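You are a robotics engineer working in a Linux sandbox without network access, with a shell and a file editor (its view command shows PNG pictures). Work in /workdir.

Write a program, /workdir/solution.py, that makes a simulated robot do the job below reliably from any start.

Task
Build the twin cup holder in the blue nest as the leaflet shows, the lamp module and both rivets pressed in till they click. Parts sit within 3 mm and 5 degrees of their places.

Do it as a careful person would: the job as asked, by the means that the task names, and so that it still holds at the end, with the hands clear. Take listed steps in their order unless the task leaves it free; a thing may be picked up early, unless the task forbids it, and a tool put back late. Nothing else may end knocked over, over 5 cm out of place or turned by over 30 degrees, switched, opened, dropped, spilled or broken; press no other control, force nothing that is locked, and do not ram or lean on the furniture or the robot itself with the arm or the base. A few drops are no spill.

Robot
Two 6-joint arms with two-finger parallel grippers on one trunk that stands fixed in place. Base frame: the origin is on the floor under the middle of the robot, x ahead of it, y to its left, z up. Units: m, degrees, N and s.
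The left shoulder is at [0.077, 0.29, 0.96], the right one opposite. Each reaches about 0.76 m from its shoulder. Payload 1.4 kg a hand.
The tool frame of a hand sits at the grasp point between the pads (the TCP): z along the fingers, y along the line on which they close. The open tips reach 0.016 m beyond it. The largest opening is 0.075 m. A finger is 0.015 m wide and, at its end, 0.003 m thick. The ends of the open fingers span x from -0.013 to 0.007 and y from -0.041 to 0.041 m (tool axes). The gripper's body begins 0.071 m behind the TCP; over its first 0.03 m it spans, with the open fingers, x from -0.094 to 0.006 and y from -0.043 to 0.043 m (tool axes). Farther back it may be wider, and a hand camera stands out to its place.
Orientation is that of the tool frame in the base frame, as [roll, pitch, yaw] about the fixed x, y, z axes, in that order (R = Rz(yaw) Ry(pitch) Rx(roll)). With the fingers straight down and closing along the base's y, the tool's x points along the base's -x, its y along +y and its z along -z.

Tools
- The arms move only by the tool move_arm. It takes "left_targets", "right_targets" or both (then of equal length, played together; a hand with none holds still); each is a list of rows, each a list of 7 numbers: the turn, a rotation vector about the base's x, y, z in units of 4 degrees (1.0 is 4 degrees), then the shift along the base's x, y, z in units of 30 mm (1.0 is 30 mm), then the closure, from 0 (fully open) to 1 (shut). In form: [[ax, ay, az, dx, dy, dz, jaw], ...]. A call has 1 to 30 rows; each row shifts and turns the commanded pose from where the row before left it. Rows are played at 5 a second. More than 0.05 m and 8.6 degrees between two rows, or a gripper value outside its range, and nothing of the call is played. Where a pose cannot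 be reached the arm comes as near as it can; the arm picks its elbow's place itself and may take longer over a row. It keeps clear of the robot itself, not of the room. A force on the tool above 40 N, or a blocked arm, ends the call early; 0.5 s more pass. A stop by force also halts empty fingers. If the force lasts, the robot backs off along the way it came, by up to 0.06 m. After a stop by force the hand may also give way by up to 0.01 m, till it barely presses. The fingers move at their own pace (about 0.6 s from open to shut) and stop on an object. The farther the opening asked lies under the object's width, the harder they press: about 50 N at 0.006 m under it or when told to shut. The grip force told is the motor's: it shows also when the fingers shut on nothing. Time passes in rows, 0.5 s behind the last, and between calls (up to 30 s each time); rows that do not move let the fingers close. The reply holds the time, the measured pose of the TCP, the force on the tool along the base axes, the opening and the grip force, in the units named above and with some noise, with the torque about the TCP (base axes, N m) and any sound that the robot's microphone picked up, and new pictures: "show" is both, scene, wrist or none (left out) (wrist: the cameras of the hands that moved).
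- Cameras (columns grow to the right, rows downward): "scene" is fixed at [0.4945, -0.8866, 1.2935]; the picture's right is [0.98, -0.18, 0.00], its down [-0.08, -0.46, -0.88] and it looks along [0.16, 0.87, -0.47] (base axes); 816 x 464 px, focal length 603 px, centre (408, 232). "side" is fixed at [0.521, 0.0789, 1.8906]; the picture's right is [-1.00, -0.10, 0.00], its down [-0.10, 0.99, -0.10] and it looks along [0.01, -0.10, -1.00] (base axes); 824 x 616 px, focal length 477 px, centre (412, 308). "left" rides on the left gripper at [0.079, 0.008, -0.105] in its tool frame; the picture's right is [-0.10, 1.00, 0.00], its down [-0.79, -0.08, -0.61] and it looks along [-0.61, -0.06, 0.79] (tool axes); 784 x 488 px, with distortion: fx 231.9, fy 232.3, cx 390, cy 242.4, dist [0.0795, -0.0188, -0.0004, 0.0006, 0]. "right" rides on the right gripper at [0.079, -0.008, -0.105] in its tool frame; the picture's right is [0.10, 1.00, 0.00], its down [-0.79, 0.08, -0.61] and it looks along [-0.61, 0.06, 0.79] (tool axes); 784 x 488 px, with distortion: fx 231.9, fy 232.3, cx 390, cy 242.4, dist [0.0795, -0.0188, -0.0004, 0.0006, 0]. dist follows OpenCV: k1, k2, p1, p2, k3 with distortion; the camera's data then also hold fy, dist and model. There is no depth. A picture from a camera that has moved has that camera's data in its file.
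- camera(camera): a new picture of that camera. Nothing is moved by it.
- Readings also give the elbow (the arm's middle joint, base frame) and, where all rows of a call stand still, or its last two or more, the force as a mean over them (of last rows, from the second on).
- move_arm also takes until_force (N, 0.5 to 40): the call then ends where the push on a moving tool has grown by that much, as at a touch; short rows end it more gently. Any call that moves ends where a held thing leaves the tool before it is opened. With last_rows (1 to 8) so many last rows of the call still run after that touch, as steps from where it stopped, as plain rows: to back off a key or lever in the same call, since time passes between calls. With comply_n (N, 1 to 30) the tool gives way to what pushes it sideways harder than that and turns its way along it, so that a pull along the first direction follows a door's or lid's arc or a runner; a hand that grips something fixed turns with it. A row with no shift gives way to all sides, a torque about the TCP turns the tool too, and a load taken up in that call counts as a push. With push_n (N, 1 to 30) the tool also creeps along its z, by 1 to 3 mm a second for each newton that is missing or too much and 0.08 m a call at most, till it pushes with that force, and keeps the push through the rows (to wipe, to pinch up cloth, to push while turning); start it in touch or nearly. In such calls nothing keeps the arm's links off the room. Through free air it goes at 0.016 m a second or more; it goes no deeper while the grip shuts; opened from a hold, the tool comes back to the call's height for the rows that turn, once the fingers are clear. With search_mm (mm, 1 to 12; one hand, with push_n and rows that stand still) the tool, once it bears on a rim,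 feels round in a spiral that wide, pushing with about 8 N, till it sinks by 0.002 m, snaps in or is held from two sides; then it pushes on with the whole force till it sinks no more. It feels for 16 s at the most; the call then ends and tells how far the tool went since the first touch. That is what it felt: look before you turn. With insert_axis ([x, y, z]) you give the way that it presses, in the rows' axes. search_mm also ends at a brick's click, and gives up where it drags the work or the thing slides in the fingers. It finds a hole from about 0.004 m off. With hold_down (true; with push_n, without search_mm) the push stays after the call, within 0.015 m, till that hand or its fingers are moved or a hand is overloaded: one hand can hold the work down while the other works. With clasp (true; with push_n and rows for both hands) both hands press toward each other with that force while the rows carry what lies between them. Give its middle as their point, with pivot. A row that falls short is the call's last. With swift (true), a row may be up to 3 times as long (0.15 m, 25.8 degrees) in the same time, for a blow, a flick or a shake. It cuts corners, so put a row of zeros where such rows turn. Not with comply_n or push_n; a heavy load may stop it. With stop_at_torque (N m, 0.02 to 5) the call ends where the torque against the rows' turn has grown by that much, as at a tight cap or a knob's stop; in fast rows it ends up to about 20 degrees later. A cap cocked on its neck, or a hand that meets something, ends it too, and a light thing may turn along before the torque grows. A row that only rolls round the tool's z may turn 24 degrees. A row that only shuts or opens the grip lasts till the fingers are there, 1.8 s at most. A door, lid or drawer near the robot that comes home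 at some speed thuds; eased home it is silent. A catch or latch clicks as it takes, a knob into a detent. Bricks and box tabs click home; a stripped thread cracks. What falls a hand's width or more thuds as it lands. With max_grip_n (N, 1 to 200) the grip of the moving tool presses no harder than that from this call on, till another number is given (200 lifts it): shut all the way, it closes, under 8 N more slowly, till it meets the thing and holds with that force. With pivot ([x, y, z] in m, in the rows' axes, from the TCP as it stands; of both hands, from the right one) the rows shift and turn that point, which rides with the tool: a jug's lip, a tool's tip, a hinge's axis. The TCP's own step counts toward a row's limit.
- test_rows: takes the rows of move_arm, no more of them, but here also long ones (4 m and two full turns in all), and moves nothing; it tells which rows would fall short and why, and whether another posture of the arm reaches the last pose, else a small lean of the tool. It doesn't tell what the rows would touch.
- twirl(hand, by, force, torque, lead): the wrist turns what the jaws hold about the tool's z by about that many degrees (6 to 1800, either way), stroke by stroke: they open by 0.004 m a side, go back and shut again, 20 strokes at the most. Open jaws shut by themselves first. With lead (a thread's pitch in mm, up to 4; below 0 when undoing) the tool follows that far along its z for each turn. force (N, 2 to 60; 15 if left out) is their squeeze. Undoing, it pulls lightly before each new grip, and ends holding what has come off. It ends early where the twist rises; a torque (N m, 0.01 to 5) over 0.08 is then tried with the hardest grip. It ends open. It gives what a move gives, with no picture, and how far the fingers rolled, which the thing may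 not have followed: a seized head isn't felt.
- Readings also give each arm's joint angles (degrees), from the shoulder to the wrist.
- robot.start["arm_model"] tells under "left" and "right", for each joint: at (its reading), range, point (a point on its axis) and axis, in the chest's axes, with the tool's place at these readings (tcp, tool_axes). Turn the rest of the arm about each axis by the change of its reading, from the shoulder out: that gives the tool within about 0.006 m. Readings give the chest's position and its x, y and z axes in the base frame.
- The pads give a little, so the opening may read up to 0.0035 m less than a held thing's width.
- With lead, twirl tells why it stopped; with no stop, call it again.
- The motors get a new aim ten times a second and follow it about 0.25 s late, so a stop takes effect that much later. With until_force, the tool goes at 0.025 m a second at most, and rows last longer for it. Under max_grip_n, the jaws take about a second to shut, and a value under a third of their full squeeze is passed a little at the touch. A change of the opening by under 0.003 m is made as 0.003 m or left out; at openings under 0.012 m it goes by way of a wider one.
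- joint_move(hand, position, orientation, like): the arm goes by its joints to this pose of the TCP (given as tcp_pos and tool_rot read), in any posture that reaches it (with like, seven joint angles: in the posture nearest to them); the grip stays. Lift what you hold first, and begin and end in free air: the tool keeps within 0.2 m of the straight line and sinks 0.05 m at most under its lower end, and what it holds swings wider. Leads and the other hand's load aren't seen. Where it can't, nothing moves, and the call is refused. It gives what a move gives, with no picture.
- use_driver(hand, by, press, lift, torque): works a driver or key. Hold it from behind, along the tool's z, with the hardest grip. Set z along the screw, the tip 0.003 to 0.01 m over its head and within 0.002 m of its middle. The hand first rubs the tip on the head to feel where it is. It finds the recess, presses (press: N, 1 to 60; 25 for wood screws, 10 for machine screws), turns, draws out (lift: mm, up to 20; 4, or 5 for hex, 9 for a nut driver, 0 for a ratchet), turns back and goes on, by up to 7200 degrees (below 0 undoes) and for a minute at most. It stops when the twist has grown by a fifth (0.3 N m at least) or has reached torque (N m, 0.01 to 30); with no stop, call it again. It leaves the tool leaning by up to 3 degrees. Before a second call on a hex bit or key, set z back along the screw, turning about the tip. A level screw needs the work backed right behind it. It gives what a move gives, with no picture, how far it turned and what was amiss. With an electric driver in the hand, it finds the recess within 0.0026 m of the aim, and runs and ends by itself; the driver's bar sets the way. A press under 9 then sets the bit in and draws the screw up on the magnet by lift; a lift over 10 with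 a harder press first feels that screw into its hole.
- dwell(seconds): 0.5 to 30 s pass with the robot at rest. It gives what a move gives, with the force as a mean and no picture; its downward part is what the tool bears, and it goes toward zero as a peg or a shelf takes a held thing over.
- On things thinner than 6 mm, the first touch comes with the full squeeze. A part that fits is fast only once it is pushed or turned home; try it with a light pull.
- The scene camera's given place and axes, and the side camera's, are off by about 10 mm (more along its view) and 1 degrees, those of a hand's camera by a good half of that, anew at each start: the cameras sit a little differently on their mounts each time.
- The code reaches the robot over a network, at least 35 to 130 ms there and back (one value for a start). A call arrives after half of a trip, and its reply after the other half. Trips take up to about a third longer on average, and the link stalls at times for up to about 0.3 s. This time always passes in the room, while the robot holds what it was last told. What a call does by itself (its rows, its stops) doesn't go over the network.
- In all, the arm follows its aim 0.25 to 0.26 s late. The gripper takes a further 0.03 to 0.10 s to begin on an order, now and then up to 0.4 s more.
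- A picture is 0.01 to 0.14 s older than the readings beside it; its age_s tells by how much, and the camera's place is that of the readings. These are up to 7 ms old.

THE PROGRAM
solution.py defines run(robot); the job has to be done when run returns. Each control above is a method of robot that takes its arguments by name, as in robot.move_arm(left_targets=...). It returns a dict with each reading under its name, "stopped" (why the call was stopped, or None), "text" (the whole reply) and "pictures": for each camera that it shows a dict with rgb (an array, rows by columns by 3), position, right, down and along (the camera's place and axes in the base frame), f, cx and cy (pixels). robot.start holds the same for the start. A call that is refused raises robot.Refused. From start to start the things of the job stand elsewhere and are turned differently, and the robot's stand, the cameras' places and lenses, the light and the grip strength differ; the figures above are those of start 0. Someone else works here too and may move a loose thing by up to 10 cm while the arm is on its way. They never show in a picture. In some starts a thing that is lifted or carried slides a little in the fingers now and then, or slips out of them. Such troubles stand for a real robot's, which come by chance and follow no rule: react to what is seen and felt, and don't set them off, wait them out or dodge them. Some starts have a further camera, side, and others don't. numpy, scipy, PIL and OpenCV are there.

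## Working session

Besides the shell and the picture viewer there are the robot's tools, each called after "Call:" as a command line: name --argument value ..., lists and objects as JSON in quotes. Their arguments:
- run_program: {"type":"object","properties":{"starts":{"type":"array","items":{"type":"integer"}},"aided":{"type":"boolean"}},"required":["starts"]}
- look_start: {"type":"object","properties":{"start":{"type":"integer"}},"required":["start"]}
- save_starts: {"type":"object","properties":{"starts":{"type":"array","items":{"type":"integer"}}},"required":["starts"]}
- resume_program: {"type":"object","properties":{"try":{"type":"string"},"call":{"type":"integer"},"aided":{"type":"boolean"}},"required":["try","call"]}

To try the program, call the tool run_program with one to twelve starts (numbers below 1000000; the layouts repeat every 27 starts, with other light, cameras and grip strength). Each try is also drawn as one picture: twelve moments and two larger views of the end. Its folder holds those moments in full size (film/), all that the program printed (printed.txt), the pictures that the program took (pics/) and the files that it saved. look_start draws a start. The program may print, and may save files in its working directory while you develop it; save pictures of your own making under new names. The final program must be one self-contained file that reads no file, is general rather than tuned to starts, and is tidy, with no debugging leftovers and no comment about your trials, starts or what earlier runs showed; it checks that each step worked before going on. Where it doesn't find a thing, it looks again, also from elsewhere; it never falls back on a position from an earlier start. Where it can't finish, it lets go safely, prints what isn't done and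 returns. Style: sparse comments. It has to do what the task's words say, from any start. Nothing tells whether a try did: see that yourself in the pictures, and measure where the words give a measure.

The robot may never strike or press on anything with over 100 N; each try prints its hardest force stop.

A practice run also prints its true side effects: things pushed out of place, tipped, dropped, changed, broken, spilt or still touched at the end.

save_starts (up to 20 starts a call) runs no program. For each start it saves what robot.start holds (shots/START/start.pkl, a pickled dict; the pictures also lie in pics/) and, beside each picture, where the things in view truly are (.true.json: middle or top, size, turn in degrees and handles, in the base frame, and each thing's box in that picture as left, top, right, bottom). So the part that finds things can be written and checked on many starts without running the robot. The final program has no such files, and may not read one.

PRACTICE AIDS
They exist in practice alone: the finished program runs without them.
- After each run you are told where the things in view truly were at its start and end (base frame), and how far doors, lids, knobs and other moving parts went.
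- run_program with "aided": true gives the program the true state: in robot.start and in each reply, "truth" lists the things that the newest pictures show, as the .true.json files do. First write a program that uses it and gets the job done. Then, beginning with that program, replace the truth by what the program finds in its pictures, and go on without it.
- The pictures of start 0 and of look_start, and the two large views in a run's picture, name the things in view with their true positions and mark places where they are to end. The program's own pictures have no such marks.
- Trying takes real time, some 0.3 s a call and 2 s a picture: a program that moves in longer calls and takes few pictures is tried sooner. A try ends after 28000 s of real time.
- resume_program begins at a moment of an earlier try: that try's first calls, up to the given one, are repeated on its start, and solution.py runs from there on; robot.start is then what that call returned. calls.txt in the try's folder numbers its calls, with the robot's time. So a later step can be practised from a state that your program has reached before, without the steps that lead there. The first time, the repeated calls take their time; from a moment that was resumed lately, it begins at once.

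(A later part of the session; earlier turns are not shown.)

```bash
cd /workdir && cat src/a_geom.py src/b_models.py
```

```text
"""Builds the twin cup holder: parts are found by fitting their shapes to the hand cameras' pictures."""
from contextlib import suppress

import cv2
import numpy as np
from scipy.spatial import ConvexHull
from scipy.spatial.transform import Rotation

MM = 1e-3
DEG = np.pi / 180


def pose(p=(0, 0, 0), turn=(0, 0, 0)):
    """4x4 pose from a place and a rotation vector in radians."""
    T = np.eye(4)
    T[:3, :3] = Rotation.from_rotvec(turn).as_matrix()
    T[:3, 3] = p
    return T


def place(x=0.0, y=0.0, z=0.0, yaw=0.0):
    """Upright pose from millimetres and degrees."""
    return pose(np.array([x, y, z]) * MM, (0, 0, yaw * DEG))


def inv(T):
    out = np.eye(4)
    out[:3, :3] = T[:3, :3].T
    out[:3, 3] = -T[:3, :3].T @ T[:3, 3]
    return out


def raised(T, height):
    return place(z=height) @ T


def apply(T, points):
    return np.asarray(points) @ T[:3, :3].T + T[:3, 3]


def turn_of(R):
    return Rotation.from_matrix(R[:3, :3]).as_rotvec()


def twist(T):
    return np.r_[T[:3, 3], turn_of(T)]


def yaw_of(T):
    return np.arctan2(T[1, 0], T[0, 0]) / DEG


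def lean_of(T):
    return np.arccos(np.clip(T[2, 2], -1, 1)) / DEG


def adjoint(T):
    R = T[:3, :3]
    return np.block([[R, np.cross(T[:3, 3], R.T).T], [np.zeros((3, 3)), R]])


def norm(v):
    return np.linalg.norm(v, axis=-1)


def unit(v):
    return v / np.maximum(norm(v), 1e-12)[..., None]


def spread(shift, turn):
    """Covariance of a pose from standard deviations in millimetres and degrees."""
    return np.diag(np.r_[np.broadcast_to(shift, 3) * MM, np.broadcast_to(turn, 3) * DEG] ** 2)


class Mesh:
    """Coloured triangles of a part, entered in millimetres; `shade` is how much darker upright faces look."""

    def __init__(self, shade=0.64):
        self.V, self.F, self.colour, self.at, self.shade = np.zeros((0, 3)), [], [], np.eye(4), shade

    def add(self, points, faces, colour):
        self.F += [[i + len(self.V) for i in f] for f in faces]
        self.colour += [colour] * len(faces)
        self.V = np.vstack([self.V, apply(self.at, np.asarray(points, float) * MM)])

    def hull(self, points, colour):
        points = np.asarray(points, float)
        hull = ConvexHull(points)
        a, b, c = points[hull.simplices].transpose(1, 0, 2)
        flipped = (np.cross(b - a, c - a) * hull.equations[:, :3]).sum(1) < 0
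        self.add(points, [f[::-1] if k else f for f, k in zip(hull.simplices, flipped)], colour)

    def block(self, levels, colour):
        """Convex solid through rectangles (x0, x1, y0, y1, z)."""
        self.hull([(x, y, z) for x0, x1, y0, y1, z in levels for x in (x0, x1) for y in (y0, y1)], colour)

    def box(self, x0, x1, y0, y1, z0, z1, colour):
        self.block([(x0, x1, y0, y1, z0), (x0, x1, y0, y1, z1)], colour)

    def loft(self, rings, colour, closed=True):
        """Skin over counter-clockwise rings, listed up the outside and down the inside."""
        m, n = len(rings), len(rings[0])
        faces = []
        for k in range(m):
            for i in range(n if closed else n - 1):
                a, b, c, d = k * n + i, k * n + (i + 1) % n, (k + 1) % m * n + (i + 1) % n, (k + 1) % m * n + i
                faces += [(a, b, c), (a, c, d)]
        if not closed:
            for k in range(1, m - 1):
                faces += [(0, k * n, k * n + n), (n - 1, k * n + 2 * n - 1, k * n + n - 1)]
        self.add(np.vstack(rings), faces, colour)

    def lathe(self, profile, colour, x=0.0, y=0.0, n=20, arc=None):
        a = np.arange(n) * 2 * np.pi / n if arc is None else np.linspace(arc[0], arc[1], n) * DEG
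        self.loft([np.c_[x + r * np.cos(a), y + r * np.sin(a), np.full(n, z)] for r, z in profile],
                  colour, arc is None)

    def done(self):
        """Finds the face normals, and the edges with the normals on either side."""
        F, colour = np.array(self.F), np.array(self.colour, float)
        a, b, c = self.V[F].transpose(1, 0, 2)
        N = np.cross(b - a, c - a)
        keep = norm(N) > 1e-11
        self.F, self.colour, self.N = F[keep], colour[keep], unit(N[keep])
        sides = {}
        for k, f in enumerate(self.F):
            for i in range(3):
                sides.setdefault((min(f[i - 1], f[i]), max(f[i - 1], f[i])), []).append(k)
        edges = np.array([(*e, *ks) for e, ks in sides.items() if len(ks) == 2])
        bend = (self.N[edges[:, 2]] * self.N[edges[:, 3]]).sum(1)
        self.edges, self.sharp = edges[bend < 0.9999], bend[bend < 0.9999] < 0.88
        return self


class Node:
    """A frame that rides on its parent and may have a shape."""

    def __init__(self, name, parent=None, local=None, mesh=None):
        self.name, self.parent, self.mesh = name, parent, mesh
        self.local = np.eye(4) if local is None else local

    @property
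    def T(self):
        return self.local if self.parent is None else self.parent.T @ self.local

    def lineage(self):
        return [self] + ([] if self.parent is None else self.parent.lineage())

    def pose_in(self, other):
        return inv(other.T) @ self.T

    def hang_on(self, parent):
        self.local = self.T if parent is None else self.pose_in(parent)
        self.parent = parent


# Shapes in millimetres: x points away from the robot, y along the holder, z up from the face a part rests on.
TABLE_Z = 0.74
TRAY_TOP, TRAY_FRONT, TRAY_BACK, TRAY_SIDE = 22, -252, 64, 130
NEST_X, NEST_Y, NEST_TOP, RECESS_R, RECESS_Z = 62, 125, 18, 43.1, 8
WELL_Y, WELL_R, WALL_R, FLOOR_Z, RIM_Z = 56, 39.1, 42.65, 4, 57.8
POCKET_R, POCKET_Z, POCKET_ANGLES = 48.4, 24, (90, 210, 330)
BOSS_X, POST_Z, PLATE_THICK = 38, 68, 8

WOOD, WALL, TRAY, BLUE = (185, 150, 112), (100, 90, 80), (118, 124, 113), (45, 85, 160)
BLACK, GREY, WHITE, RUBBER = (40, 40, 41), (148, 143, 141), (222, 215, 210), (94, 91, 90)
ORANGE, GREEN, STEEL, BEIGE = (175, 68, 34), (64, 134, 76), (64, 60, 56), (200, 180, 140)


def rounded(x0, x1, y0, y1, r):
    a = np.linspace(0, 90, 5) * DEG
    corners = ((x1 - r, y1 - r), (x0 + r, y1 - r), (x0 + r, y0 + r), (x1 - r, y0 + r))
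    return [(x + r * np.cos(b), y + r * np.sin(b)) for k, (x, y) in enumerate(corners) for b in a + k * np.pi / 2]


def twin_slab(half_x, half_y, corner, levels, hole, colour):
    """Slab with a hole of the given (radius, z) profile at each well."""
    a = np.linspace(0, 90, 7) * DEG
    side = [(half_x, y) for y in np.linspace(0, half_y - corner, 8)[:-1]]
    side += list(zip(half_x - corner + corner * np.cos(a), half_y - corner + corner * np.sin(a)))
    edge = np.array([(x, 0) for x in np.linspace(-half_x, half_x, 12)[1:-1]] + side
                    + [(x, half_y) for x in np.linspace(half_x - corner, corner - half_x, 8)[1:-1]]
                    + [(-x, y) for x, y in side[::-1]])
    b = np.arctan2(-WELL_Y, edge[0, 0]) + np.arange(len(edge)) * 2 * np.pi / len(edge)
    mesh = Mesh()
    for yaw in (0, 180):
        mesh.at = place(yaw=yaw)
        mesh.loft([np.c_[edge, np.full(len(b), z)] for z in levels]
                  + [np.c_[r * np.cos(b), WELL_Y + r * np.sin(b), np.full(len(b), z)] for r, z in hole], colour)
    return mesh


def tray_mesh(plate_rails):
    mesh = Mesh()
    mesh.hull([(x, y, z) for x, y in rounded(TRAY_FRONT, TRAY_BACK, -TRAY_SIDE, TRAY_SIDE, 6)
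               for z in (-TRAY_TOP, 0)], TRAY)
    for y in (-42, -6):
        mesh.box(-176, -92, y - 2.6, y + 2.6, 0, 7, TRAY)
    for y in (-105.3, 0, 105.3) if plate_rails else ():
        mesh.box(-50, 50, y - 3.6, y + 3.6, 0, 7, TRAY)
    return mesh.done()


def nest_mesh():
    hole = [(RECESS_R + 1.5, NEST_TOP), (RECESS_R, NEST_TOP - 1.5), (RECESS_R, RECESS_Z), (0, RECESS_Z), (0, 2)]
    return twin_slab(NEST_X, NEST_Y, 0.01, (2, NEST_TOP), hole, BLUE).done()


def housing_mesh():
    mesh = Mesh()
    for yaw in (0, 180):
        for angle in POCKET_ANGLES:
            mesh.at = place(yaw=yaw) @ place(y=WELL_Y, yaw=angle)
            mesh.lathe([(WALL_R, 30), (WALL_R, RIM_Z), (WELL_R, RIM_Z), (WELL_R, 30)], BLACK, n=11, arc=(9.5, 110.5))
            mesh.box(54.1, 56.9, -13.4, 13.4, POCKET_Z - 2, RIM_Z, BLACK)
            mesh.box(WELL_R + 1, 56.9, -13.4, 13.4, POCKET_Z - 2, POCKET_Z, BLACK)
            for s in (-1, 1):
                mesh.box(WELL_R - 0.5, 56.9, s * 10.6, s * 13.4, POCKET_Z - 2, RIM_Z, BLACK)
        mesh.at = place(yaw=yaw)
        mesh.lathe([(0, 0), (WALL_R, 0), (WALL_R, 30), (WELL_R, 30), (WELL_R, FLOOR_Z), (0, FLOOR_Z)],
                   BLACK, y=WELL_Y, n=36)
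        mesh.box(9.35, 47, -13.9, 13.9, 40, RIM_Z, BLACK)
        mesh.box(-9.35, 9.35, 5.33, 13.9, 40, RIM_Z, BLACK)
        mesh.lathe([(6.85, RIM_Z), (6.85, POST_Z), (3.2, POST_Z), (3.2, RIM_Z)], BLACK, x=BOSS_X, n=14)
        for x in (-43, 43):
            mesh.lathe([(0, 30), (4.9, 30), (4.9, POST_Z), (0, POST_Z)], BLACK, x=x, y=97.1, n=12)
            mesh.hull([(x * t + s * np.sign(x), WELL_Y + 41.1 * t - s, z) for t in (0.7, 0.95) for s in (-1.1, 1.1)
                       for z in (30, 55.6)], BLACK)
        mesh.lathe([(0, POST_Z), (2.4, POST_Z), (2.4, 71.5), (1.2, 73), (0, 73)], BLACK, x=-43, y=97.1, n=10)
    mesh.box(-9.35, 9.35, -5.33, 5.33, 40, 45, BLACK)
    return mesh.done()


def mat_mesh(squash=1.0):
    mesh = Mesh()
    mesh.at = np.diag([1, squash, 1, 1])
    mesh.lathe([(0, 0), (37.5, 0), (37.5, 4.1), (0, 4.1)], RUBBER, n=48)
    mesh.box(20.3, 24.7, -7.5, 7.5, 4.1, 23.4, RUBBER)
    return mesh.done()


def finger_mesh():
    mesh = Mesh()
    mesh.block([(-3.5, 3.5, -8.4, 8.4, 0), (-5, 5, -10, 10, 1.6), (-5, 5, -10, 10, 42.5), (-3.5, 3.5, -8.4, 8.4, 44.1)],
               GREY)
    nose = ((5, 10.3), (17.2, 16.2), (17.2, 21.1), (9.3, 31.9), (5, 31.9))
    mesh.hull([(-x, y, z) for y in (-5.5, 5.5) for x, z in nose], ORANGE)
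    return mesh.done()


def lamp_mesh():
    mesh = Mesh()
    mesh.box(-13.85, 13.85, -8.8, 8.8, 0, 9.4, GREEN)
    mesh.block([(-7.5, 7.5, -3.5, 3.5, -12), (-8.8, 8.8, -4.8, 4.8, -10.5), (-8.8, 8.8, -4.8, 4.8, 0)], BEIGE)
    return mesh.done()


def ring_mesh():
    mesh = Mesh()
    mesh.lathe([(42.65, 0), (42.65, 8.8), (39, 8.8), (39, 0)], WHITE, n=48)
    return mesh.done()


def plate_mesh():
    hole = [(40.6, PLATE_THICK), (39.5, PLATE_THICK - 1.1), (39.5, 0)]
    mesh = twin_slab(61, 119, 20.4, (0, PLATE_THICK), hole, WHITE)
    for x in (-BOSS_X, BOSS_X):
        mesh.lathe([(0, PLATE_THICK), (4.6, PLATE_THICK), (4.6, PLATE_THICK + 0.05), (0, PLATE_THICK + 0.05)],
                   STEEL, x=x, n=14)
    return mesh.done()


def rivet_mesh():
    mesh = Mesh(shade=0)
    mesh.lathe([(0, -18), (1.8, -18), (3, -16), (3, 0), (6.9, 0), (8, 1.1), (8, 9.1), (6.9, 10.2), (0, 10.2)], BLACK)
    return mesh.done()


def jaw_mesh(side):
    """One finger of a gripper in tool axes, its pad at y = 0."""
    sections = ((-60, -66, 3.5, 26.4), (-48.7, -56.8, 3.16, 23.2), (-33.7, -43, 2.29, 16.95), (-17.7, -29.5, 1.27, 10),
                (-5.7, -23.8, 0.56, 6.38), (4.3, -14.6, 0.05, 4.85), (16, -4.6, 0.1, 2.75))
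    rings = [np.array([(back, inner, z), (6.4, inner, z), (6.4, outer, z), (back, inner + 1, z)])[::side] * [1, side, 1]
             for z, back, inner, outer in sections]
    mesh = Mesh()
    mesh.loft([np.tile(rings[0].mean(0), (4, 1))] + rings + [np.tile(rings[-1].mean(0), (4, 1))], STEEL)
    return mesh.done()


def palm_mesh():
    mesh = Mesh()
    mesh.box(-94, 9, -66, 66, -190, -50, STEEL)
    return mesh.done()
```

```bash
cd /workdir && cat src/c_vision.py
```

```text
class View:
    """One picture with its lens; `node` is the frame of its camera."""

    def __init__(self, picture, node):
        self.node = node
        self.rgb = picture["rgb"]
        self.image = cv2.GaussianBlur(self.rgb.astype(np.float32), (0, 0), 0.6)
        self.f = np.array([picture["f"], picture.get("fy", picture["f"])], float)
        self.centre = np.array([picture["cx"], picture["cy"]], float) - 0.5
        self.dist = np.array(picture.get("dist", np.zeros(5)), float)
        self.size = np.array(self.rgb.shape[1::-1])

    def project(self, X):
        """Pixels of points in the camera's frame; far off for those outside the view."""
        x, y = np.moveaxis(X[..., :2] / np.maximum(X[..., 2:], 1e-4), -1, 0)
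        k1, k2, p1, p2, k3 = self.dist
        r2 = np.minimum(x * x + y * y, 4.5)
        s = 1 + r2 * (k1 + r2 * (k2 + r2 * k3))
        return np.stack([x * s + 2 * p1 * x * y * (r2 < 4.5) + p2 * (r2 + 2 * x * x) * (r2 < 4.5),
                         y * s + 2 * p2 * x * y * (r2 < 4.5) + p1 * (r2 + 2 * y * y) * (r2 < 4.5)],
                        -1) * self.f + self.centre

    def slope(self, X):
        """Change of the pixel with the point, as (points, 2, 3)."""
        uv = self.project(X)
        return np.stack([(self.project(X + e) - uv) * 1e6 for e in np.eye(3) * 1e-6], -1)

    def rays(self, uv):
        K = np.array([[self.f[0], 0, self.centre[0]], [0, self.f[1], self.centre[1]], [0, 0, 1]])
        flat = cv2.undistortPoints(np.asarray(uv, float).reshape(-1, 1, 2), K, self.dist)[:, 0]
        return np.c_[flat, np.ones(len(flat))]

    def inside(self, uv, margin=3):
        return ((uv > margin) & (uv < self.size - 1 - margin)).all(-1)

    def colours(self, uv):
        uv = uv.astype(np.float32)
        return cv2.remap(self.image, uv[..., 0], uv[..., 1], cv2.INTER_CUBIC, borderMode=cv2.BORDER_REPLICATE)


class Caster:
    """Casts a camera's rays at the modelled bodies."""

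    def __init__(self, view, bodies):
        self.camera = view.node.T
        corners, colours, owners = [], [], []
        for k, body in enumerate(bodies):
            mesh, T = body.mesh, body.T
            tri = apply(inv(self.camera) @ T, mesh.V)[mesh.F]
            front = (np.linalg.det(tri) < -1e-15) & (tri[:, :, 2].max(1) > 0.005)
            light = 1 + mesh.shade * (np.clip(mesh.N[front] @ T[2, :3], -0.2, 1) - 1)
            corners.append(tri[front])
            colours.append(mesh.colour[front] * light[:, None])
            owners.append(np.full(front.sum(), k))
        tri, self.colour, self.owner = np.vstack(corners), np.vstack(colours), np.concatenate(owners)
        self.solve = np.linalg.inv(tri.transpose(0, 2, 1))
        flat = tri[:, :, :2] / np.maximum(tri[:, :, 2:], 1e-4)
        behind = (tri[:, :, 2].min(1) < 0.005)[:, None]
        self.low, self.high = np.where(behind, -9, flat.min(1)), np.where(behind, 9, flat.max(1))

    def __call__(self, rays):
        """Depth, expected colour and body index (-1 for none) along each ray."""
        rays = rays / rays[:, 2:]
        nearness, face = np.zeros(len(rays)), np.full(len(rays), -1)
        cell = np.floor(rays[:, :2] * 6).astype(int) @ [1000, 1]
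        for c in np.unique(cell):
            i = np.flatnonzero(cell == c)
            near = np.flatnonzero(((self.low <= rays[i, :2].max(0)) & (self.high >= rays[i, :2].min(0))).all(1))
            if len(near):
                a, b, c = (rays[i] @ self.solve[near, k].T for k in range(3))
                w = (a + b + c) * ((a >= 0) & (b >= 0) & (c >= 0))
                nearness[i] = w.max(1)
                face[i] = np.where(nearness[i] > 0, near[w.argmax(1)], -1)
        way = rays @ self.camera[:3, :3].T
        reach = (TABLE_Z - self.camera[2, 3]) / np.minimum(way[:, 2], -1e-6)
        colour = np.where((reach * norm(way) < 2.0)[:, None], WOOD, WALL).astype(float)
        face[(nearness * reach < 1) & (reach > 0)] = -1
        colour[face >= 0] = self.colour[face[face >= 0]]
        return 1 / np.maximum(nearness, 1e-3), colour, np.where(face >= 0, self.owner[face], -1)


class Outline:
    """Points on the visible edges of the wanted bodies, with the colours expected on both sides."""

    def __init__(self, view, bodies, wanted, gap=3.0):
        self.view, self.bodies = view, wanted
        to_camera = inv(view.node.T)
        found = []
        for k, body in enumerate(wanted):
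            mesh, T = body.mesh, to_camera @ body.T
            V, N = apply(T, mesh.V), mesh.N @ T[:3, :3].T
            a, b, f, g = mesh.edges.T
            one, two = (N[f] * V[a]).sum(1) < 0, (N[g] * V[a]).sum(1) < 0
            use = np.flatnonzero((one != two) | (one & mesh.sharp))
            a, b = a[use], b[use]
            span = norm(np.cross(unit(V[a]), unit(V[b]))) + 2.0 * ((V[a] * V[b]).sum(1) < 0)
            count = np.floor(span * view.f[0] * 1.2 / gap + 0.6).astype(int)
            edge = np.repeat(np.arange(len(a)), count)
            t = ((np.arange(len(edge)) - np.repeat(np.cumsum(count) - count, count) + 0.5) / count[edge])[:, None]
            a, b = a[edge], b[edge]
            found.append(np.c_[V[a] * (1 - t) + V[b] * t, unit(V[b] - V[a]), mesh.V[a] * (1 - t) + mesh.V[b] * t,
                               np.full(len(a), k), a, b, t])
        found = np.vstack(found)
        found = found[(found[:, 2] > 0.015) & view.inside(view.project(found[:, :3]))]
        cast = Caster(view, bodies)
        found = found[cast(found[:, :3])[0] > found[:, 2] - 0.4 * MM]
        X = found[:, :3]
        slope = view.slope(X)
        along = unit(np.einsum("nij,nj->ni", slope, found[:, 3:6]))
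        normal = np.c_[-along[:, 1], along[:, 0]]
        step = np.c_[np.linalg.solve(slope[:, :, :2], normal[:, :, None])[:, :, 0], np.zeros(len(X))]
        far_a, near_a, near_b, far_b = np.split(cast(np.vstack([X + s * step for s in (-2.2, -0.6, 0.6, 2.2)]))[1], 4)
        contrast = norm(near_b - near_a)
        crowded = (norm(far_a - near_a) + norm(far_b - near_b)) / np.maximum(contrast, 1)
        keep = contrast > 0.2 * np.maximum(norm(near_a), norm(near_b))
        self.point, self.body, self.source = found[keep, 6:9], found[keep, 9].astype(int), found[keep, 10:]
        self.normal, self.before, self.after = normal[keep], near_a[keep], near_b[keep]
        self.trust = 1 / (1 + 2 * crowded[keep] ** 2)

    def world(self):
        T = np.array([body.T for body in self.bodies])[self.body]
        return np.einsum("nij,nj->ni", T[:, :3, :3], self.point) + T[:, :3, 3]

    def pixels(self):
        return self.view.project(apply(inv(self.view.node.T), self.world()))

    def response(self, offsets):
        """How well each offset along the normals looks like the expected edge (0 to 1), and the gradient there."""
        line = self.pixels()[:, None] + self.normal[:, None] * offsets[None, :, None]
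        side = (self.normal[:, ::-1] * [0.7, -0.7])[:, None]
        profile = (self.view.colours(line + side) + self.view.colours(line - side)) / 2
        n = max(1, int(round(1.5 / (offsets[1] - offsets[0]))))
        padded = np.pad(profile, ((0, 0), (n, n), (0, 0)), mode="edge")
        before, after = padded[:, :-2 * n], padded[:, 2 * n:]
        expected = unit(self.after - self.before)[:, None]
        rise = ((after - before) * expected).sum(-1)
        level = np.maximum(norm(after), norm(before)) + 12
        wanted = norm(self.after - self.before) / (np.maximum(norm(self.after), norm(self.before)) + 12)
        strength = np.clip(rise / level / (0.5 * wanted[:, None]), 0, 1)
        hue = sum(norm(seen / (norm(seen)[..., None] + 25) - (due / (norm(due)[:, None] + 25))[:, None]
                       * (norm(seen) / (norm(seen) + 25) * (norm(due)[:, None] + 25) / norm(due)[:, None])[..., None])
                  ** 2 for seen, due in ((before, self.before), (after, self.after)))
        gradient = np.gradient((profile * expected).sum(-1), axis=1)
        self.lit = np.clip((level.max(1) - 37) / 50, 0.1, 1)
        return strength * (rise / (norm(after - before) + 1)).clip(0) ** 2 / (1 + hue / 0.04), gradient

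    def match(self, reach):
        """Looks along the normals for the edges; sets where each was seen and its weight."""
        if not len(self.point):
            self.seen, self.quality, self.lit = np.zeros((0, 2)), np.zeros(0), np.zeros(0)
            return
        offsets = np.arange(-reach - 2, reach + 2.01, 0.5)
        score, g = self.response(offsets)
        peak = np.zeros(g.shape, bool)
        peak[:, 1:-1] = (g[:, 1:-1] > g[:, :-2]) & (g[:, 1:-1] >= g[:, 2:])
        score = score * (peak & (np.abs(offsets) <= reach))
        rows = np.arange(len(g))
        best = (score * np.exp(-(offsets / reach) ** 2)).argmax(1).clip(1, len(offsets) - 2)
        a, b, c = g[rows, best - 1], g[rows, best], g[rows, best + 1]
        offset = offsets[best] + 0.25 * ((a - c) / np.minimum(a - 2 * b + c, -1e-6)).clip(-1, 1)
        self.seen = self.pixels() + self.normal * offset[:, None]
        self.quality = np.where(score[rows, best] > 0.15, score[rows, best], 0)

    def residual(self):
        return ((self.seen - self.pixels()) * self.normal).sum(1)

    def normal_equations(self, scale):
        """Information matrix and gradient for the twists of the bodies, each in its own frame."""
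        camera, r = self.view.node.T, self.residual()
        push = np.einsum("ni,nij->nj", self.normal, self.view.slope(apply(inv(camera), self.world()))) @ camera[:3, :3].T
        weight = self.quality * self.trust / (1 + (r / scale) ** 2) ** 2 / (1 + 0.3 * scale ** 2)
        H, g = np.zeros((6 * len(self.bodies),) * 2), np.zeros(6 * len(self.bodies))
        for k, body in enumerate(self.bodies):
            mine, slot = self.body == k, slice(6 * k, 6 * k + 6)
            along = push[mine] @ body.T[:3, :3]
            J = np.c_[along, np.cross(self.point[mine], along)]
            H[slot, slot], g[slot] = J.T @ (J * weight[mine, None]), J.T @ (weight * r)[mine]
        return H, g

    def agreement(self, *bodies):
        """Count of the bodies' expected edge points, and the share of them that was seen in place."""
        mine = np.isin(self.body, [k for k, body in enumerate(self.bodies) if body in bodies])
        hit, weight = (self.quality > 0.2) & (np.abs(self.residual()) < 1.0), self.trust * self.lit
        return weight[mine].sum(), weight[mine & hit].sum() / (weight[mine].sum() + 2)


class Belief:
    """Joint Gaussian estimate of all uncertain frames: joint offsets, camera mounts, trays and parts."""

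    def __init__(self):
        self.slots, self.cov, self.bodies = {}, np.zeros((0, 0)), []

    def node(self, name, parent=None, local=None, cov=None, mesh=None):
        node = Node(name, parent, local, mesh)
        if mesh is not None:
            self.bodies.append(node)
        if cov is not None:
            self.slots[node] = slice(len(self.cov), len(self.cov) + 6)
            self.cov = np.pad(self.cov, (0, 6))
            self.loosen(node, cov)
        return node

    def loosen(self, node, cov):
        self.cov[self.slots[node], self.slots[node]] += cov

    def reset(self, node, cov):
        self.cov[self.slots[node]] = self.cov[:, self.slots[node]] = 0
        self.loosen(node, cov)

    def state(self):
        return [node.local for node in self.slots], self.cov.copy()

    def restore(self, state):
        for node, local in zip(self.slots, state[0]):
            node.local = local
        self.cov = state[1].copy()

    def lever(self, body, camera):
        """How the body's pose, as the camera sees it, changes with the state."""
        A, to_body = np.zeros((6, len(self.cov))), inv(body.T)
        for sign, frame in ((1, body), (-1, camera)):
            for node in frame.lineage():
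                if node in self.slots:
                    A[:, self.slots[node]] += sign * adjoint(to_body @ node.T)
        return A

    def fuse(self, view, wanted, reaches=(8, 5, 3, 2, 1.5), prior=None):
        """Corrects the estimate till the wanted bodies' outlines lie on the picture's edges."""
        means, drawn = (prior or self.state())[0], None
        for reach in reaches:
            if drawn is None or (len(drawn) and np.percentile(norm(outline.pixels() - drawn), 95) > 1.5):
                outline = Outline(view, self.bodies, wanted)
                drawn = outline.pixels()
            outline.match(reach)
            A = np.vstack([self.lever(body, view.node) for body in wanted])
            gain, shift = self.cov @ A.T, np.concatenate([twist(inv(m) @ n.local) for n, m in zip(self.slots, means)])
            for _ in range(3):
                H, g = outline.normal_equations(0.3 * reach)
                mix = np.linalg.inv(np.eye(len(H)) + H @ A @ gain)
                shift = gain @ mix @ (g + H @ A @ shift)
                for (node, slot), mean in zip(self.slots.items(), means):
                    node.local = mean @ pose(shift[slot][:3], shift[slot][3:])
        self.cov = self.cov - gain @ mix @ H @ gain.T
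        self.cov = (self.cov + self.cov.T) / 2
        return outline

    def sweep(self, view, wanted, node, trials, blur=2, count=1):
        """The node's most promising distinct poses among trial moves in its own frame."""
        local, middle = node.local, trials[len(trials) // 2]
        node.local = local @ middle
        outline = Outline(view, self.bodies, wanted, gap=4.0)
        use = slice(None, None, len(outline.point) // 250 + 1)
        X, normal, trust = outline.world()[use].astype(np.float32), outline.normal[use], outline.trust[use]
        expected = unit(outline.after - outline.before)[use].astype(np.float32)
        moves = node.T @ inv(middle) @ trials @ inv(node.T)
        moves = inv(view.node.T) @ (np.linalg.inv(moves) if node in view.node.lineage() else moves)
        node.local = local
        if len(X) < 8:
            return []
        soft, scores, marks = cv2.GaussianBlur(view.image, (0, 0), blur), [], []
        for some in np.array_split(moves.astype(np.float32), len(moves) // 1000 + 1):
            uv = view.project(X @ some[:, :3, :3].transpose(0, 2, 1) + some[:, None, :3, 3])
            before, after = (cv2.remap(soft, (uv + s * normal).astype(np.float32), None, cv2.INTER_LINEAR)
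                             for s in (-blur, blur))
            rise = ((after - before) * expected).sum(-1)
            fit = np.tanh(4 * rise / (np.maximum(norm(after), norm(before)) + 20)) * np.abs(rise) / (norm(after - before) + 1)
            scores.append((fit * view.inside(uv)) @ trust)
            marks.append(uv[:, ::len(X) // 8])
        scores, marks, found = np.concatenate(scores), np.concatenate(marks), []
        for _ in range(count):
            found.append(local @ trials[scores.argmax()])
            scores[norm(marks - marks[scores.argmax()]).mean(1) < 4 * blur] = -np.inf
        return found

    def best_fit(self, view, wanted, node, slack, sweeps, enough, reaches=(8, 6, 4, 3, 2, 1.5), margin=0.05):
        """Fits from the estimate as it stands and, till enough edges agree, from swept poses of the node."""
        prior = self.state()
        outline = self.fuse(view, wanted, reaches, prior)
        best = outline.agreement(*wanted)[1], outline, self.state()
        for trials, blur, count in sweeps:
            self.restore(prior)
            for local in self.sweep(view, wanted, node, trials, blur, count) if best[0] < enough else []:
                if best[0] < enough:
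                    self.restore(prior)
                    self.loosen(node, slack)
                    node.local = local
                    outline = self.fuse(view, wanted, (4 * blur, 6, 4, 3, 2, 1.5), prior)
                    if outline.agreement(*wanted)[1] - margin > best[0]:
                        best = outline.agreement(*wanted)[1] - margin, outline, self.state()
        self.restore(best[2])
        return best[1]

    def likeliest(self, view, body, guesses, cov, reaches=(8, 6, 4, 3, 2, 1.5)):
        """Fits a body from each guess at its pose, the earlier ones favoured; returns the best one's outline."""
        prior, best = self.state(), None
        for guess in guesses:
            self.restore(prior)
            self.reset(body, cov)
            body.local = guess
            outline = self.fuse(view, [body], reaches)
            if best is None or outline.agreement(body)[1] > best[0] + 0.05:
                best = outline.agreement(body)[1], outline, self.state()
        self.restore(best[2])
        return best[1]


def grid(**axes):
    """Trial poses over the named axes (x, y, z in mm; roll, pitch, yaw in degrees), each as (limit, step)."""
    values = [np.arange(-axes[k][0], axes[k][0] + 1e-6, axes[k][1]) if k in axes else [0.0]
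              for k in ("x", "y", "z", "roll", "pitch", "yaw")]
    values = np.stack(np.meshgrid(*values), -1).reshape(-1, 6)
    trials = np.tile(np.eye(4), (len(values), 1, 1))
    trials[:, :3, :3], trials[:, :3, 3] = Rotation.from_rotvec(values[:, 3:] * DEG).as_matrix(), values[:, :3] * MM
    return trials
```

```bash
cd /workdir && cat src/d_arm.py src/e_cell.py
```

```text
PAD = np.array([0, 0, 11]) * MM
# The joints stick, so every fine pose is approached with each joint running the same way.
SENSE = np.array([1, 1, 1, -1, 1, 1])
RUN_UP = np.array([1.8, 1.0, 1.6, 1.2, 2.0, 2.2])
LAG = np.array([0.27, 0.65, 0.45, 0.67, 0.51, 0.59])
STIFFNESS = np.array([80, 80, 80, 10, 10, 10]) * DEG
CLEAR_Z = 0.85


def tool_pose(point, azimuth, tilt):
    """Tool pose with the pads at the point (mm), the fingers leaning by tilt towards the azimuth."""
    return place(*point, azimuth) @ pose(turn=(0, np.pi - tilt * DEG, 0)) @ pose(-PAD)


def wobble(shift, turn):
    """Covariance of a tool whose wrist is off by these millimetres and degrees."""
    lever = adjoint(place(z=-240))
    return lever @ spread(shift, turn) @ lever.T + spread(0, turn / 2)


def spin(angles):
    T = np.tile(np.eye(4), (len(angles), 1, 1))
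    T[:, 0, 0] = T[:, 1, 1] = np.cos(angles * DEG)
    T[:, 1, 0] = np.sin(angles * DEG)
    T[:, 0, 1] = -T[:, 1, 0]
    return T


def least_step(J, error):
    """Joint steps in degrees that make up for rows of errors as well as may be."""
    across = J.transpose(0, 2, 1)
    return np.linalg.solve(across @ J + 1e-5 * np.eye(6), across @ error[:, :, None])[:, :, 0] / DEG


class Hand:
    """One arm: its kinematics with their learnt errors, and the rows waiting to be played."""

    def __init__(self, name, start, belief):
        self.name, self.belief, self.side = name, belief, 1 if name == "left" else -1
        model, chest = start["arm_model"][name], np.array(start["chest position"])
        self.joints = np.flatnonzero(norm(np.array(model["axis"])) > 0.5)
        self.zero, self.range = np.array(model["at"])[self.joints], np.array(model["range"])[self.joints]
        frames = [pose(chest + model["point"][k], Rotation.align_vectors([model["axis"][k]], [[0, 0, 1]])[0].as_rotvec())
                  for k in self.joints]
        frames.append(pose(chest + model["tcp"], turn_of(np.array(model["tool_axes"]).T)))
        self.links = [inv(a) @ b for a, b in zip([np.eye(4)] + frames, frames)]
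        self.bones, self.errors = [Node("bone")], []
        for _ in self.joints:
            self.errors.append(belief.node("joint", self.bones[-1], cov=spread(0.3, (0.05, 0.05, 2.0))))
            self.bones.append(Node("bone", self.errors[-1]))
        self.tool = belief.node("tool", self.bones[-1], cov=spread(1, 0.2))
        self.grip = belief.node("grip", self.tool, pose(PAD), spread(0, 0))
        self.jaws = [belief.node("jaw", self.tool, mesh=jaw_mesh(s)) for s in (1, -1)]
        belief.node("palm", self.tool, mesh=palm_mesh())
        self.read(start)
        picture = start["pictures"][name]
        mount = pose(picture["position"], turn_of(np.array([picture[k] for k in ("right", "down", "along")]).T))
        self.camera = belief.node("camera", self.tool, inv(self.reading) @ mount, spread(5, 0.4))
        self.aim, self.last, self.lead = self.reading, self.q, SENSE * LAG
        self.rows, self.closure, self.goal, self.arrived = [], 1 - self.gap / 75, None, True
        self.held, self.width, self.idle_lead, self.picked_at = None, 0, self.lead, None

    def read(self, reply):
        self.reading = pose(reply[self.name + "_tcp_pos"],
                            Rotation.from_euler("xyz", reply[self.name + "_tool_rot"], degrees=True).as_rotvec())
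        self.q = self.solve([self.reading], np.array(reply[self.name + "_joint angles"])[self.joints], True)[0][0]
        self.gap, self.force = reply[self.name + "_finger_gap"] / MM, np.array(reply[self.name + "_ft_force"])
        for bone, turn, link in zip(self.bones, spin(np.r_[0, self.q - self.zero]), self.links):
            bone.local = turn @ link
        for jaw, s in zip(self.jaws, (1, -1)):
            jaw.local = place(y=s * self.gap / 2)

    def forward(self, q, as_read=False):
        """Tool poses and Jacobians for rows of joint readings: the true ones, or those the robot would tell."""
        links = self.links if as_read else [a @ e.local for a, e in zip(self.links, self.errors + [self.tool])]
        T, frames = np.tile(links[0], (len(q), 1, 1)), []
        for angles, link in zip((q - self.zero).T, links[1:]):
            frames.append(T)
            T = T @ spin(angles) @ link
        axes, points = (np.stack([F[:, :3, k] for F in frames], -1) for k in (2, 3))
        return T, np.concatenate([np.cross(axes, T[:, :3, 3:] - points, axis=1), axes], 1)

    def solve(self, poses, seed=(0, 40, 80, 30, 90, 0), as_read=False):
        """Joint readings for the tool poses, and how far (m) each stays off."""
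        poses, weight = np.array(poses), np.array([1, 1, 1, 0.2, 0.2, 0.2])
        q = np.zeros((len(poses), 6)) + seed
        low, high = np.maximum(self.range[:, 0], [-180, -180, 20, -180, -180, -180]), self.range[:, 1]
        for _ in range(40):
            T, J = self.forward(q, as_read)
            turn = Rotation.from_matrix(poses[:, :3, :3] @ T[:, :3, :3].transpose(0, 2, 1)).as_rotvec()
            error, J = np.c_[poses[:, :3, 3] - T[:, :3, 3], turn] * weight, J * weight[:, None]
            if norm(error).max() < 2e-6:
                break
            step = least_step(J, error)
            stuck = np.where(step < 0, q <= low, q >= high)
            if stuck.any():
                step = least_step(J * ~stuck[:, None], error)
            q = np.clip(q + step / np.maximum(1, np.abs(step).max(1) / 20)[:, None], low, high)
        return q, norm(error)

    def room(self, poses):
        """Degrees left to the nearest joint limit or to a stretched elbow at each pose."""
        q, off = self.solve(poses)
        room = np.minimum(q - self.range[:, 0], self.range[:, 1] - q).min(1)
        return np.minimum(room, (q[:, 2] - 26) / 2) - off / MM

    def queue(self, joints):
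        for q, T in zip(joints, self.forward(np.array(joints), True)[0]):
            turn, shift = turn_of(T @ inv(self.aim)) / (4 * DEG), (T[:3, 3] - self.aim[:3, 3]) / (30 * MM)
            parts = int(max(norm(turn) / 2.1, norm(shift) / 1.6)) + 1
            self.rows += [[*map(float, np.r_[turn, shift] / parts), float(self.closure)]] * parts
            self.aim, self.last = T, q

    def pause(self, rows=1):
        self.queue([self.last] * rows)

    def open_to(self, gap):
        self.closure = np.clip(1 - gap / 75, 0, 1)

    def steps(self, a, b, step):
        return int(max(norm(b[:3, 3] - a[:3, 3]) / (step * MM), norm(turn_of(b @ inv(a))) / (7.5 * DEG))) + 1

    def slide(self, goal, step=15):
        """Straight move from the commanded pose."""
        here = self.forward([self.last - self.lead])[0][0]
        shift, turn = goal[:3, 3] - here[:3, 3], turn_of(goal @ inv(here))
        path = [pose(here[:3, 3] + t * shift, t * turn) @ pose(turn=turn_of(here))
                for t in np.linspace(0, 1, self.steps(here, goal, step) + 1)[1:]]
        self.queue(self.solve(path, self.last)[0] + self.lead)

    def hang(self):
        """How far the fingers or what they hold reach below the tool point."""
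        if self.held is None:
            return 0.02
        return max(0.02, self.tool.T[2, 3] - apply(self.held.T, self.held.mesh.V)[:, 2].min())

    def travel(self, goal, floor=CLEAR_Z):
        """Goes up, across above the floor and down to the goal."""
        self.tool.local, self.goal, self.arrived = np.eye(4), None, True
        laden = self.held is not None and np.ptp(self.held.mesh.V[:, 1]) > 0.2
        self.belief.reset(self.tool, wobble(1.5, 1.0 if laden else 0.45))
        level = floor + self.hang()
        here = self.forward([self.last - self.lead])[0][0]
        if here[2, 3] < level:
            self.slide(raised(here, (level - here[2, 3]) / MM), 22)
            self.pause()
        over = raised(goal, max(0, level - goal[2, 3]) / MM)
        a, b = self.last - self.lead, self.solve([over])[0][0]
        count = max(self.steps(here, over, 40), int(np.abs(b - a).max() / 9) + 1)
        seeds = a + np.linspace(0, 1, count + 1)[1:, None] * (b - a)
        path = self.forward(seeds)[0]
        path[:, 2, 3] = np.maximum(path[:, 2, 3], level)
        self.queue(self.solve(path, seeds)[0] + self.lead)
        if over[2, 3] > goal[2, 3] + 5 * MM:
            self.pause()
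            self.slide(goal, 25)

    def settle(self, goal, height=22):
        """Comes down on the goal from above, the joints run up so that their lag is known."""
        heights = np.array([1, 1, 0.85, 0.6, 0.33, 0.14, 0.04, 0]) * height
        run_up = np.array([1, 1, 0.55, 0.22, 0.06, 0, 0, 0])[:, None] * RUN_UP * SENSE
        q = self.solve([raised(goal, h) for h in heights], self.last)[0]
        self.queue(q + self.lead - run_up)
        self.goal = q[-1]

    def plunge(self, goal, rows=4):
        """Goes straight down from a settled pose."""
        height = (self.tool.T[2, 3] - goal[2, 3]) / MM
        heights = height * (1 - np.linspace(0, 1, max(rows, int(height / 8)) + 1)[1:]) ** 1.3
        self.queue(self.solve([raised(goal, h) for h in heights], self.q)[0] + self.lead)
        self.goal = None

    def top_up(self, goal):
        """Sends the joints further by what they fell short of the goal."""
        self.queue(np.linspace(self.last, self.last + 0.8 * (self.solve([goal], self.q)[0][0] - self.q), 4)[1:])

    def glide(self, way):
        """Goes straight by so many millimetres, the joints that turn back first taking up their lag."""
        lengths = np.r_[0, 2, 5, np.arange(10, norm(way), 10), norm(way)]
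        q = self.solve([place(*unit(way) * length) @ self.tool.T for length in lengths], self.q)[0]
        self.queue(q + self.lead + LAG * (np.tanh(3 * (q[3] - q[0])) - SENSE))

    def rise(self, height):
        self.glide(np.array([0, 0, height]))

    def strain(self, q, force, point=PAD):
        """How far the joints must be sent beyond q to push with this force at a point of the tool."""
        (T,), (J,) = self.forward([q])
        return J.T @ np.r_[force, np.cross(T[:3, :3] @ point, force)] / STIFFNESS

    def bear(self, q, force, rows=3):
        """Aims at the joint readings q while pushing with a force."""
        self.queue(np.linspace(self.last, q + self.lead - SENSE * LAG + self.strain(q, force), rows + 1)[1:])

    def learn(self):
        """Takes what the last approach fell short by into the lead."""
        if self.goal is not None:
            miss = norm((self.forward([self.goal])[0][0] - self.tool.T)[:3, 3]) / MM
            self.lead = np.clip(self.lead + (self.goal - self.q) * np.clip(0.3 + miss / 8, 0.4, 0.9), -5, 5)
        self.goal = None

    def take(self, part, local):
        """Counts a part as held at this pose in the grip."""
        self.width, self.idle_lead, self.picked_at = self.gap, self.lead, (part.parent, part.local)
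        part.parent, part.local, self.held = self.grip, local, part
        if part.name == "mat":
            part.mesh = mat_mesh((self.gap + 0.3) / 15)

    def release(self, parent):
        """Counts the held part as left where it is."""
        part, self.held, self.lead = self.held, None, self.idle_lead
        part.hang_on(parent)
        if part.name == "mat":
            part.mesh = mat_mesh()
        return part

    def resync(self):
        self.rows, self.aim, self.last, self.goal = [], self.reading, self.q, None


class GiveUp(Exception):
    """The job cannot be finished."""


class Lost(Exception):
    """A thing is not where it was thought to be."""

    def __init__(self, thing):
        super().__init__(f"the {thing.name} was lost from view")
        self.thing = thing


class Blocked(Exception):
    """A move through free air ended early."""

    def __init__(self):
        super().__init__("an arm could not get where it was sent")


def on_table(shift, turn):
    return spread((shift, shift, 0), (0, 0, turn))


HAND_SWEEPS = (grid(x=(14, 2), y=(14, 2), z=(15, 3)), 2, 2), (grid(x=(32, 4), y=(32, 4), z=(28, 4)), 3, 3)
GRIP_SWEEPS = [(pose(turn=(0, pitch * DEG, 0)) @ grid(x=(3, 1), z=(3, 1), pitch=(3, 3)), 1.5, 1)
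               for pitch in (0, -9, 9, -18, 18, -27, 27)] + [(grid(x=(12, 1.5), z=(12, 1.5), pitch=(15, 3)), 2, 3)]
NEAR, WIDE = (7, 5, 3, 2, 1.5), (12, 9, 6, 4, 3, 2, 1.5)


class Cell:
    """The robot together with what it knows of the table."""

    def __init__(self, robot):
        self.robot, self.belief, self.clicks = robot, Belief(), 0
        self.hands = [Hand(name, robot.start, self.belief) for name in ("left", "right")]
        self.nest = self.belief.node("nest", None, place(z=-500), spread(0, 0), nest_mesh())
        self.trays, self.kits = {}, {}
        for hand in self.hands:
            tray = self.trays[hand] = self.belief.node("tray", None, place(z=-500), spread(0, 0),
                                                       tray_mesh(hand.side < 0))
            kit = [("mat", mat_mesh(), -134, 87, 0), ("ring", ring_mesh(), -134, -24, 7),
                   ("rivet", rivet_mesh(), -134, -110, 0)]
            kit += [("finger", finger_mesh(), -220, y, -10.3) for y in (-20, 35, 90)]
            kit += ([("housing", housing_mesh(), 0, 0, 0)] if hand.side > 0 else
                    [("plate", plate_mesh(), 0, 0, 7), ("lamp", lamp_mesh(), -220, -85, 0)])
            self.kits[hand] = [self.belief.node(name, tray, place(*at), spread((0.5, 0.5, 0.2), (0.3, 0.3, 1)), mesh)
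                               for name, mesh, *at in kit]

    def parts(self, name):
        return [body for body in self.belief.bodies if body.name == name]

    def mistaken(self, part):
        """Whether the part's estimate has settled on another of its kind."""
        return any(norm((part.T - other.T)[:3, 3]) < 30 * MM for other in self.parts(part.name) if other is not part)

    def around(self, base):
        """The base and all that stands on it."""
        return [body for body in self.belief.bodies if base in body.lineage()]

    def scenery(self):
        return [body for body in self.belief.bodies if not any(hand.tool in body.lineage() for hand in self.hands)]

    def play(self, show="none", touching=False):
        """Plays the waiting rows of both hands together; returns the last reply."""
        moving, reply = [hand for hand in self.hands if hand.rows], None
        while any(hand.rows for hand in moving):
            count, targets = min(30, max(len(hand.rows) for hand in moving)), {}
            for hand in moving:
                still = [[0.0] * 6 + [float(hand.closure)]] * count
                targets[hand.name + "_targets"], hand.rows = (hand.rows + still)[:count], hand.rows[count:]
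            reply = self.robot.move_arm(**targets, show="none" if any(hand.rows for hand in moving) else show)
            self.clicks += ("snap" in reply["text"]) - ("heard: pop" in reply["text"])
            cut_short = reply["stopped"] or "out of reach" in reply["text"]
            for hand in self.hands:
                hand.read(reply)
                if cut_short:
                    hand.resync()
            for hand in self.hands:
                if hand.held is not None and (hand.gap < hand.width / 2 or "left the tool" in reply["text"]):
                    hand.resync()
                    raise Lost(hand.release(None))
            if cut_short and not touching:
                raise Blocked()
        for hand in moving:
            hand.learn()
        return reply

    def anchor(self, hand):
        """Restates the commanded pose outright, since rows only add to it."""
        self.play()
        angles = np.zeros(7)
        angles[hand.joints] = hand.q
        turn = Rotation.from_matrix(hand.aim[:3, :3]).as_euler("xyz", degrees=True)
        with suppress(self.robot.Refused):
            hand.read(self.robot.joint_move(hand=hand.name, position=hand.aim[:3, 3].tolist(),
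                                            orientation=turn.tolist(), like=angles.tolist()))
            hand.lead = SENSE * LAG

    def picture(self, hand):
        """Plays what is waiting and takes a picture with this hand's camera."""
        if any(other.rows for other in self.hands if other is not hand):
            self.play()
        if not hand.rows:
            hand.pause()
        reply = self.play("wrist")
        self.belief.loosen(hand.tool, wobble(0.4, 0.08))
        return View(reply["pictures"][hand.name], hand.camera)

    def fit_held(self, hand, view):
        """Sees how the held part sits in the fingers, where it may have slid."""
        self.belief.loosen(hand.grip, spread((0.4, 0.02, 0.4), (0.1, 0.8, 0.1)))
        self.belief.best_fit(view, [hand.held], hand.grip, spread((4, 0.3, 4), (1, 10, 1)), GRIP_SWEEPS, 0.66,
                             (4, 3, 2, 1.5), 0.2)

    def fit_scene(self, hand, view, bodies):
        """Sees where the hand stands among the bodies; returns their outline."""
        arrived, hand.arrived = hand.arrived, False
        return self.belief.best_fit(view, bodies, hand.tool, wobble(5, 0.5), HAND_SWEEPS, 0.65 if arrived else 0.5,
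                                    WIDE if arrived else NEAR)

    def look(self, hand, thing):
        """Takes a picture and fits what is held, and the thing with all that stands round it."""
        view, bodies = self.picture(hand), self.around(thing.lineage()[-1])
        if hand.held is not None:
            self.fit_held(hand, view)
        state, before = self.belief.state(), hand.tool.pose_in(thing)
        outline = self.fit_scene(hand, view, bodies)
        if norm((hand.tool.pose_in(thing) - before)[:3, 3]) > 25 * MM:
            # The rest of the table tells whether it is the hand that is off or the thing.
            say('NOTE jump', tw(inv(before) @ hand.tool.pose_in(thing)))
            self.belief.restore(state)
            hand.arrived = True
            outline = self.fit_scene(hand, view, self.scenery())
        if outline.agreement(*bodies)[1] < 0.35:
            self.belief.restore(state)
            raise Lost(thing)
        return outline

    def spots(self, view, mask, height):
        """Where the mask's patches lie on a level plane, with their pixel counts."""
        _, _, stats, centres = cv2.connectedComponentsWithStats(mask.astype(np.uint8))
        camera = view.node.T
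        rays = view.rays(centres) @ camera[:3, :3].T
        points = camera[:3, 3] + rays * ((height - camera[2, 3]) / np.minimum(rays[:, 2:], -1e-3))
        keep = (points[:, 0] > 0.2) & (points[:, 0] < 0.82) & (stats[:, 4] >= 6) & (np.arange(len(points)) > 0)
        return points[keep] / MM, stats[keep, 4]

    def find_camera(self, hand, view):
        """Finds how the camera sits on the hand from the fingers in its picture."""
        state, sweep = self.belief.state(), (grid(x=(15, 1.5), y=(16.5, 1.5), z=(15, 3)), 2, 2)
        outline = self.belief.best_fit(view, hand.jaws, hand.camera, spread(0, 0), [sweep], 0.8, NEAR)
        if outline.agreement(*hand.jaws)[1] > 0.55:
            return True
        self.belief.restore(state)
        return False

    def find_tray(self, hand, view):
        """Finds the hand's tray by its row of three orange noses."""
        red, green, blue = view.image.transpose(2, 0, 1)
        noses, _ = self.spots(view, (red > 1.7 * green + 8) & (red > 2.2 * blue + 8), 0.776)
        noses, tray, state = noses[noses[:, 1] * hand.side > 0], self.trays[hand], self.belief.state()
        for a in noses:
            for b in noses:
                span, middle = b - a, (a + b) / 2
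                if 85 < span[1] < 140 and abs(span[0]) < 45 and norm(noses - middle).min() < 9:
                    yaw = np.arctan2(-span[0], span[1]) / DEG
                    tray.local = place(*middle[:2], TABLE_Z / MM + TRAY_TOP, yaw) @ place(231, -35)
                    self.belief.reset(tray, on_table(80, 10))
                    outline = self.belief.fuse(view, self.around(tray), (10, 14, 14, 10, 8, 5, 3, 2, 1.5))
                    if outline.agreement(*self.around(tray))[1] > 0.55:
                        return True
                    self.belief.restore(state)
        return False

    def find_nest(self, view):
        """Finds the blue nest, with whatever stands in it."""
        red, green, blue = view.image.transpose(2, 0, 1)
        patches, areas = self.spots(view, (blue > 1.6 * red + 8) & (blue > 1.15 * green), TABLE_Z + NEST_TOP * MM)
        near = np.abs(patches[:, 1]) < 300
        if not near.any() or areas[near].max() < 150:
            return False
        state, bodies = self.belief.state(), self.around(self.nest)
        self.nest.local = place(*patches[near][areas[near].argmax(), :2], TABLE_Z / MM, yaw_of(self.nest.T))
        self.belief.reset(self.nest, on_table(60, 15))
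        sweep = grid(x=(70, 5), y=(90, 5), yaw=(32, 4)), 3, 3
        if self.belief.best_fit(view, bodies, self.nest, spread(0, 0), [sweep], 0.7).agreement(*bodies)[1] > 0.45:
            return True
        self.belief.restore(state)
        return False

    def survey(self):
        """Finds the camera mounts, both trays and the nest, from further viewpoints where one is missed."""
        mounted, trays, nest_seen = set(), set(), False
        views = ((340, 230, 1010, 0, 20, 75), (400, 150, 960, -25, 35, 20), (380, 300, 980, 10, 15, 60),
                 (330, 120, 1000, -15, 25, 40), (420, 220, 950, -10, 25, 75), (300, 260, 960, 0, 10, 50))
        for k, (x, y, z, azimuth, tilt, gap) in enumerate(views):
            if k >= 2 and nest_seen and len(trays) == 2:
                return
            for hand in self.hands:
                hand.open_to(gap)
                hand.travel(tool_pose((x, hand.side * y, z), hand.side * azimuth, tilt))
                hand.pause(2)
            self.play(touching=True)
            for hand in self.hands:
                view = self.picture(hand)
                if hand in mounted:
                    self.belief.fuse(view, hand.jaws, (2, 1.5))
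                elif self.find_camera(hand, view):
                    mounted.add(hand)
                else:
                    continue
                if hand in trays:
                    self.fit_scene(hand, view, self.around(self.trays[hand]))
                elif self.find_tray(hand, view):
                    trays.add(hand)
                if k >= 1 and hand in trays:
                    nest_seen = self.find_nest(view) or nest_seen
        if not nest_seen or len(trays) < 2:
            raise GiveUp("the nest and both trays were not found")
```

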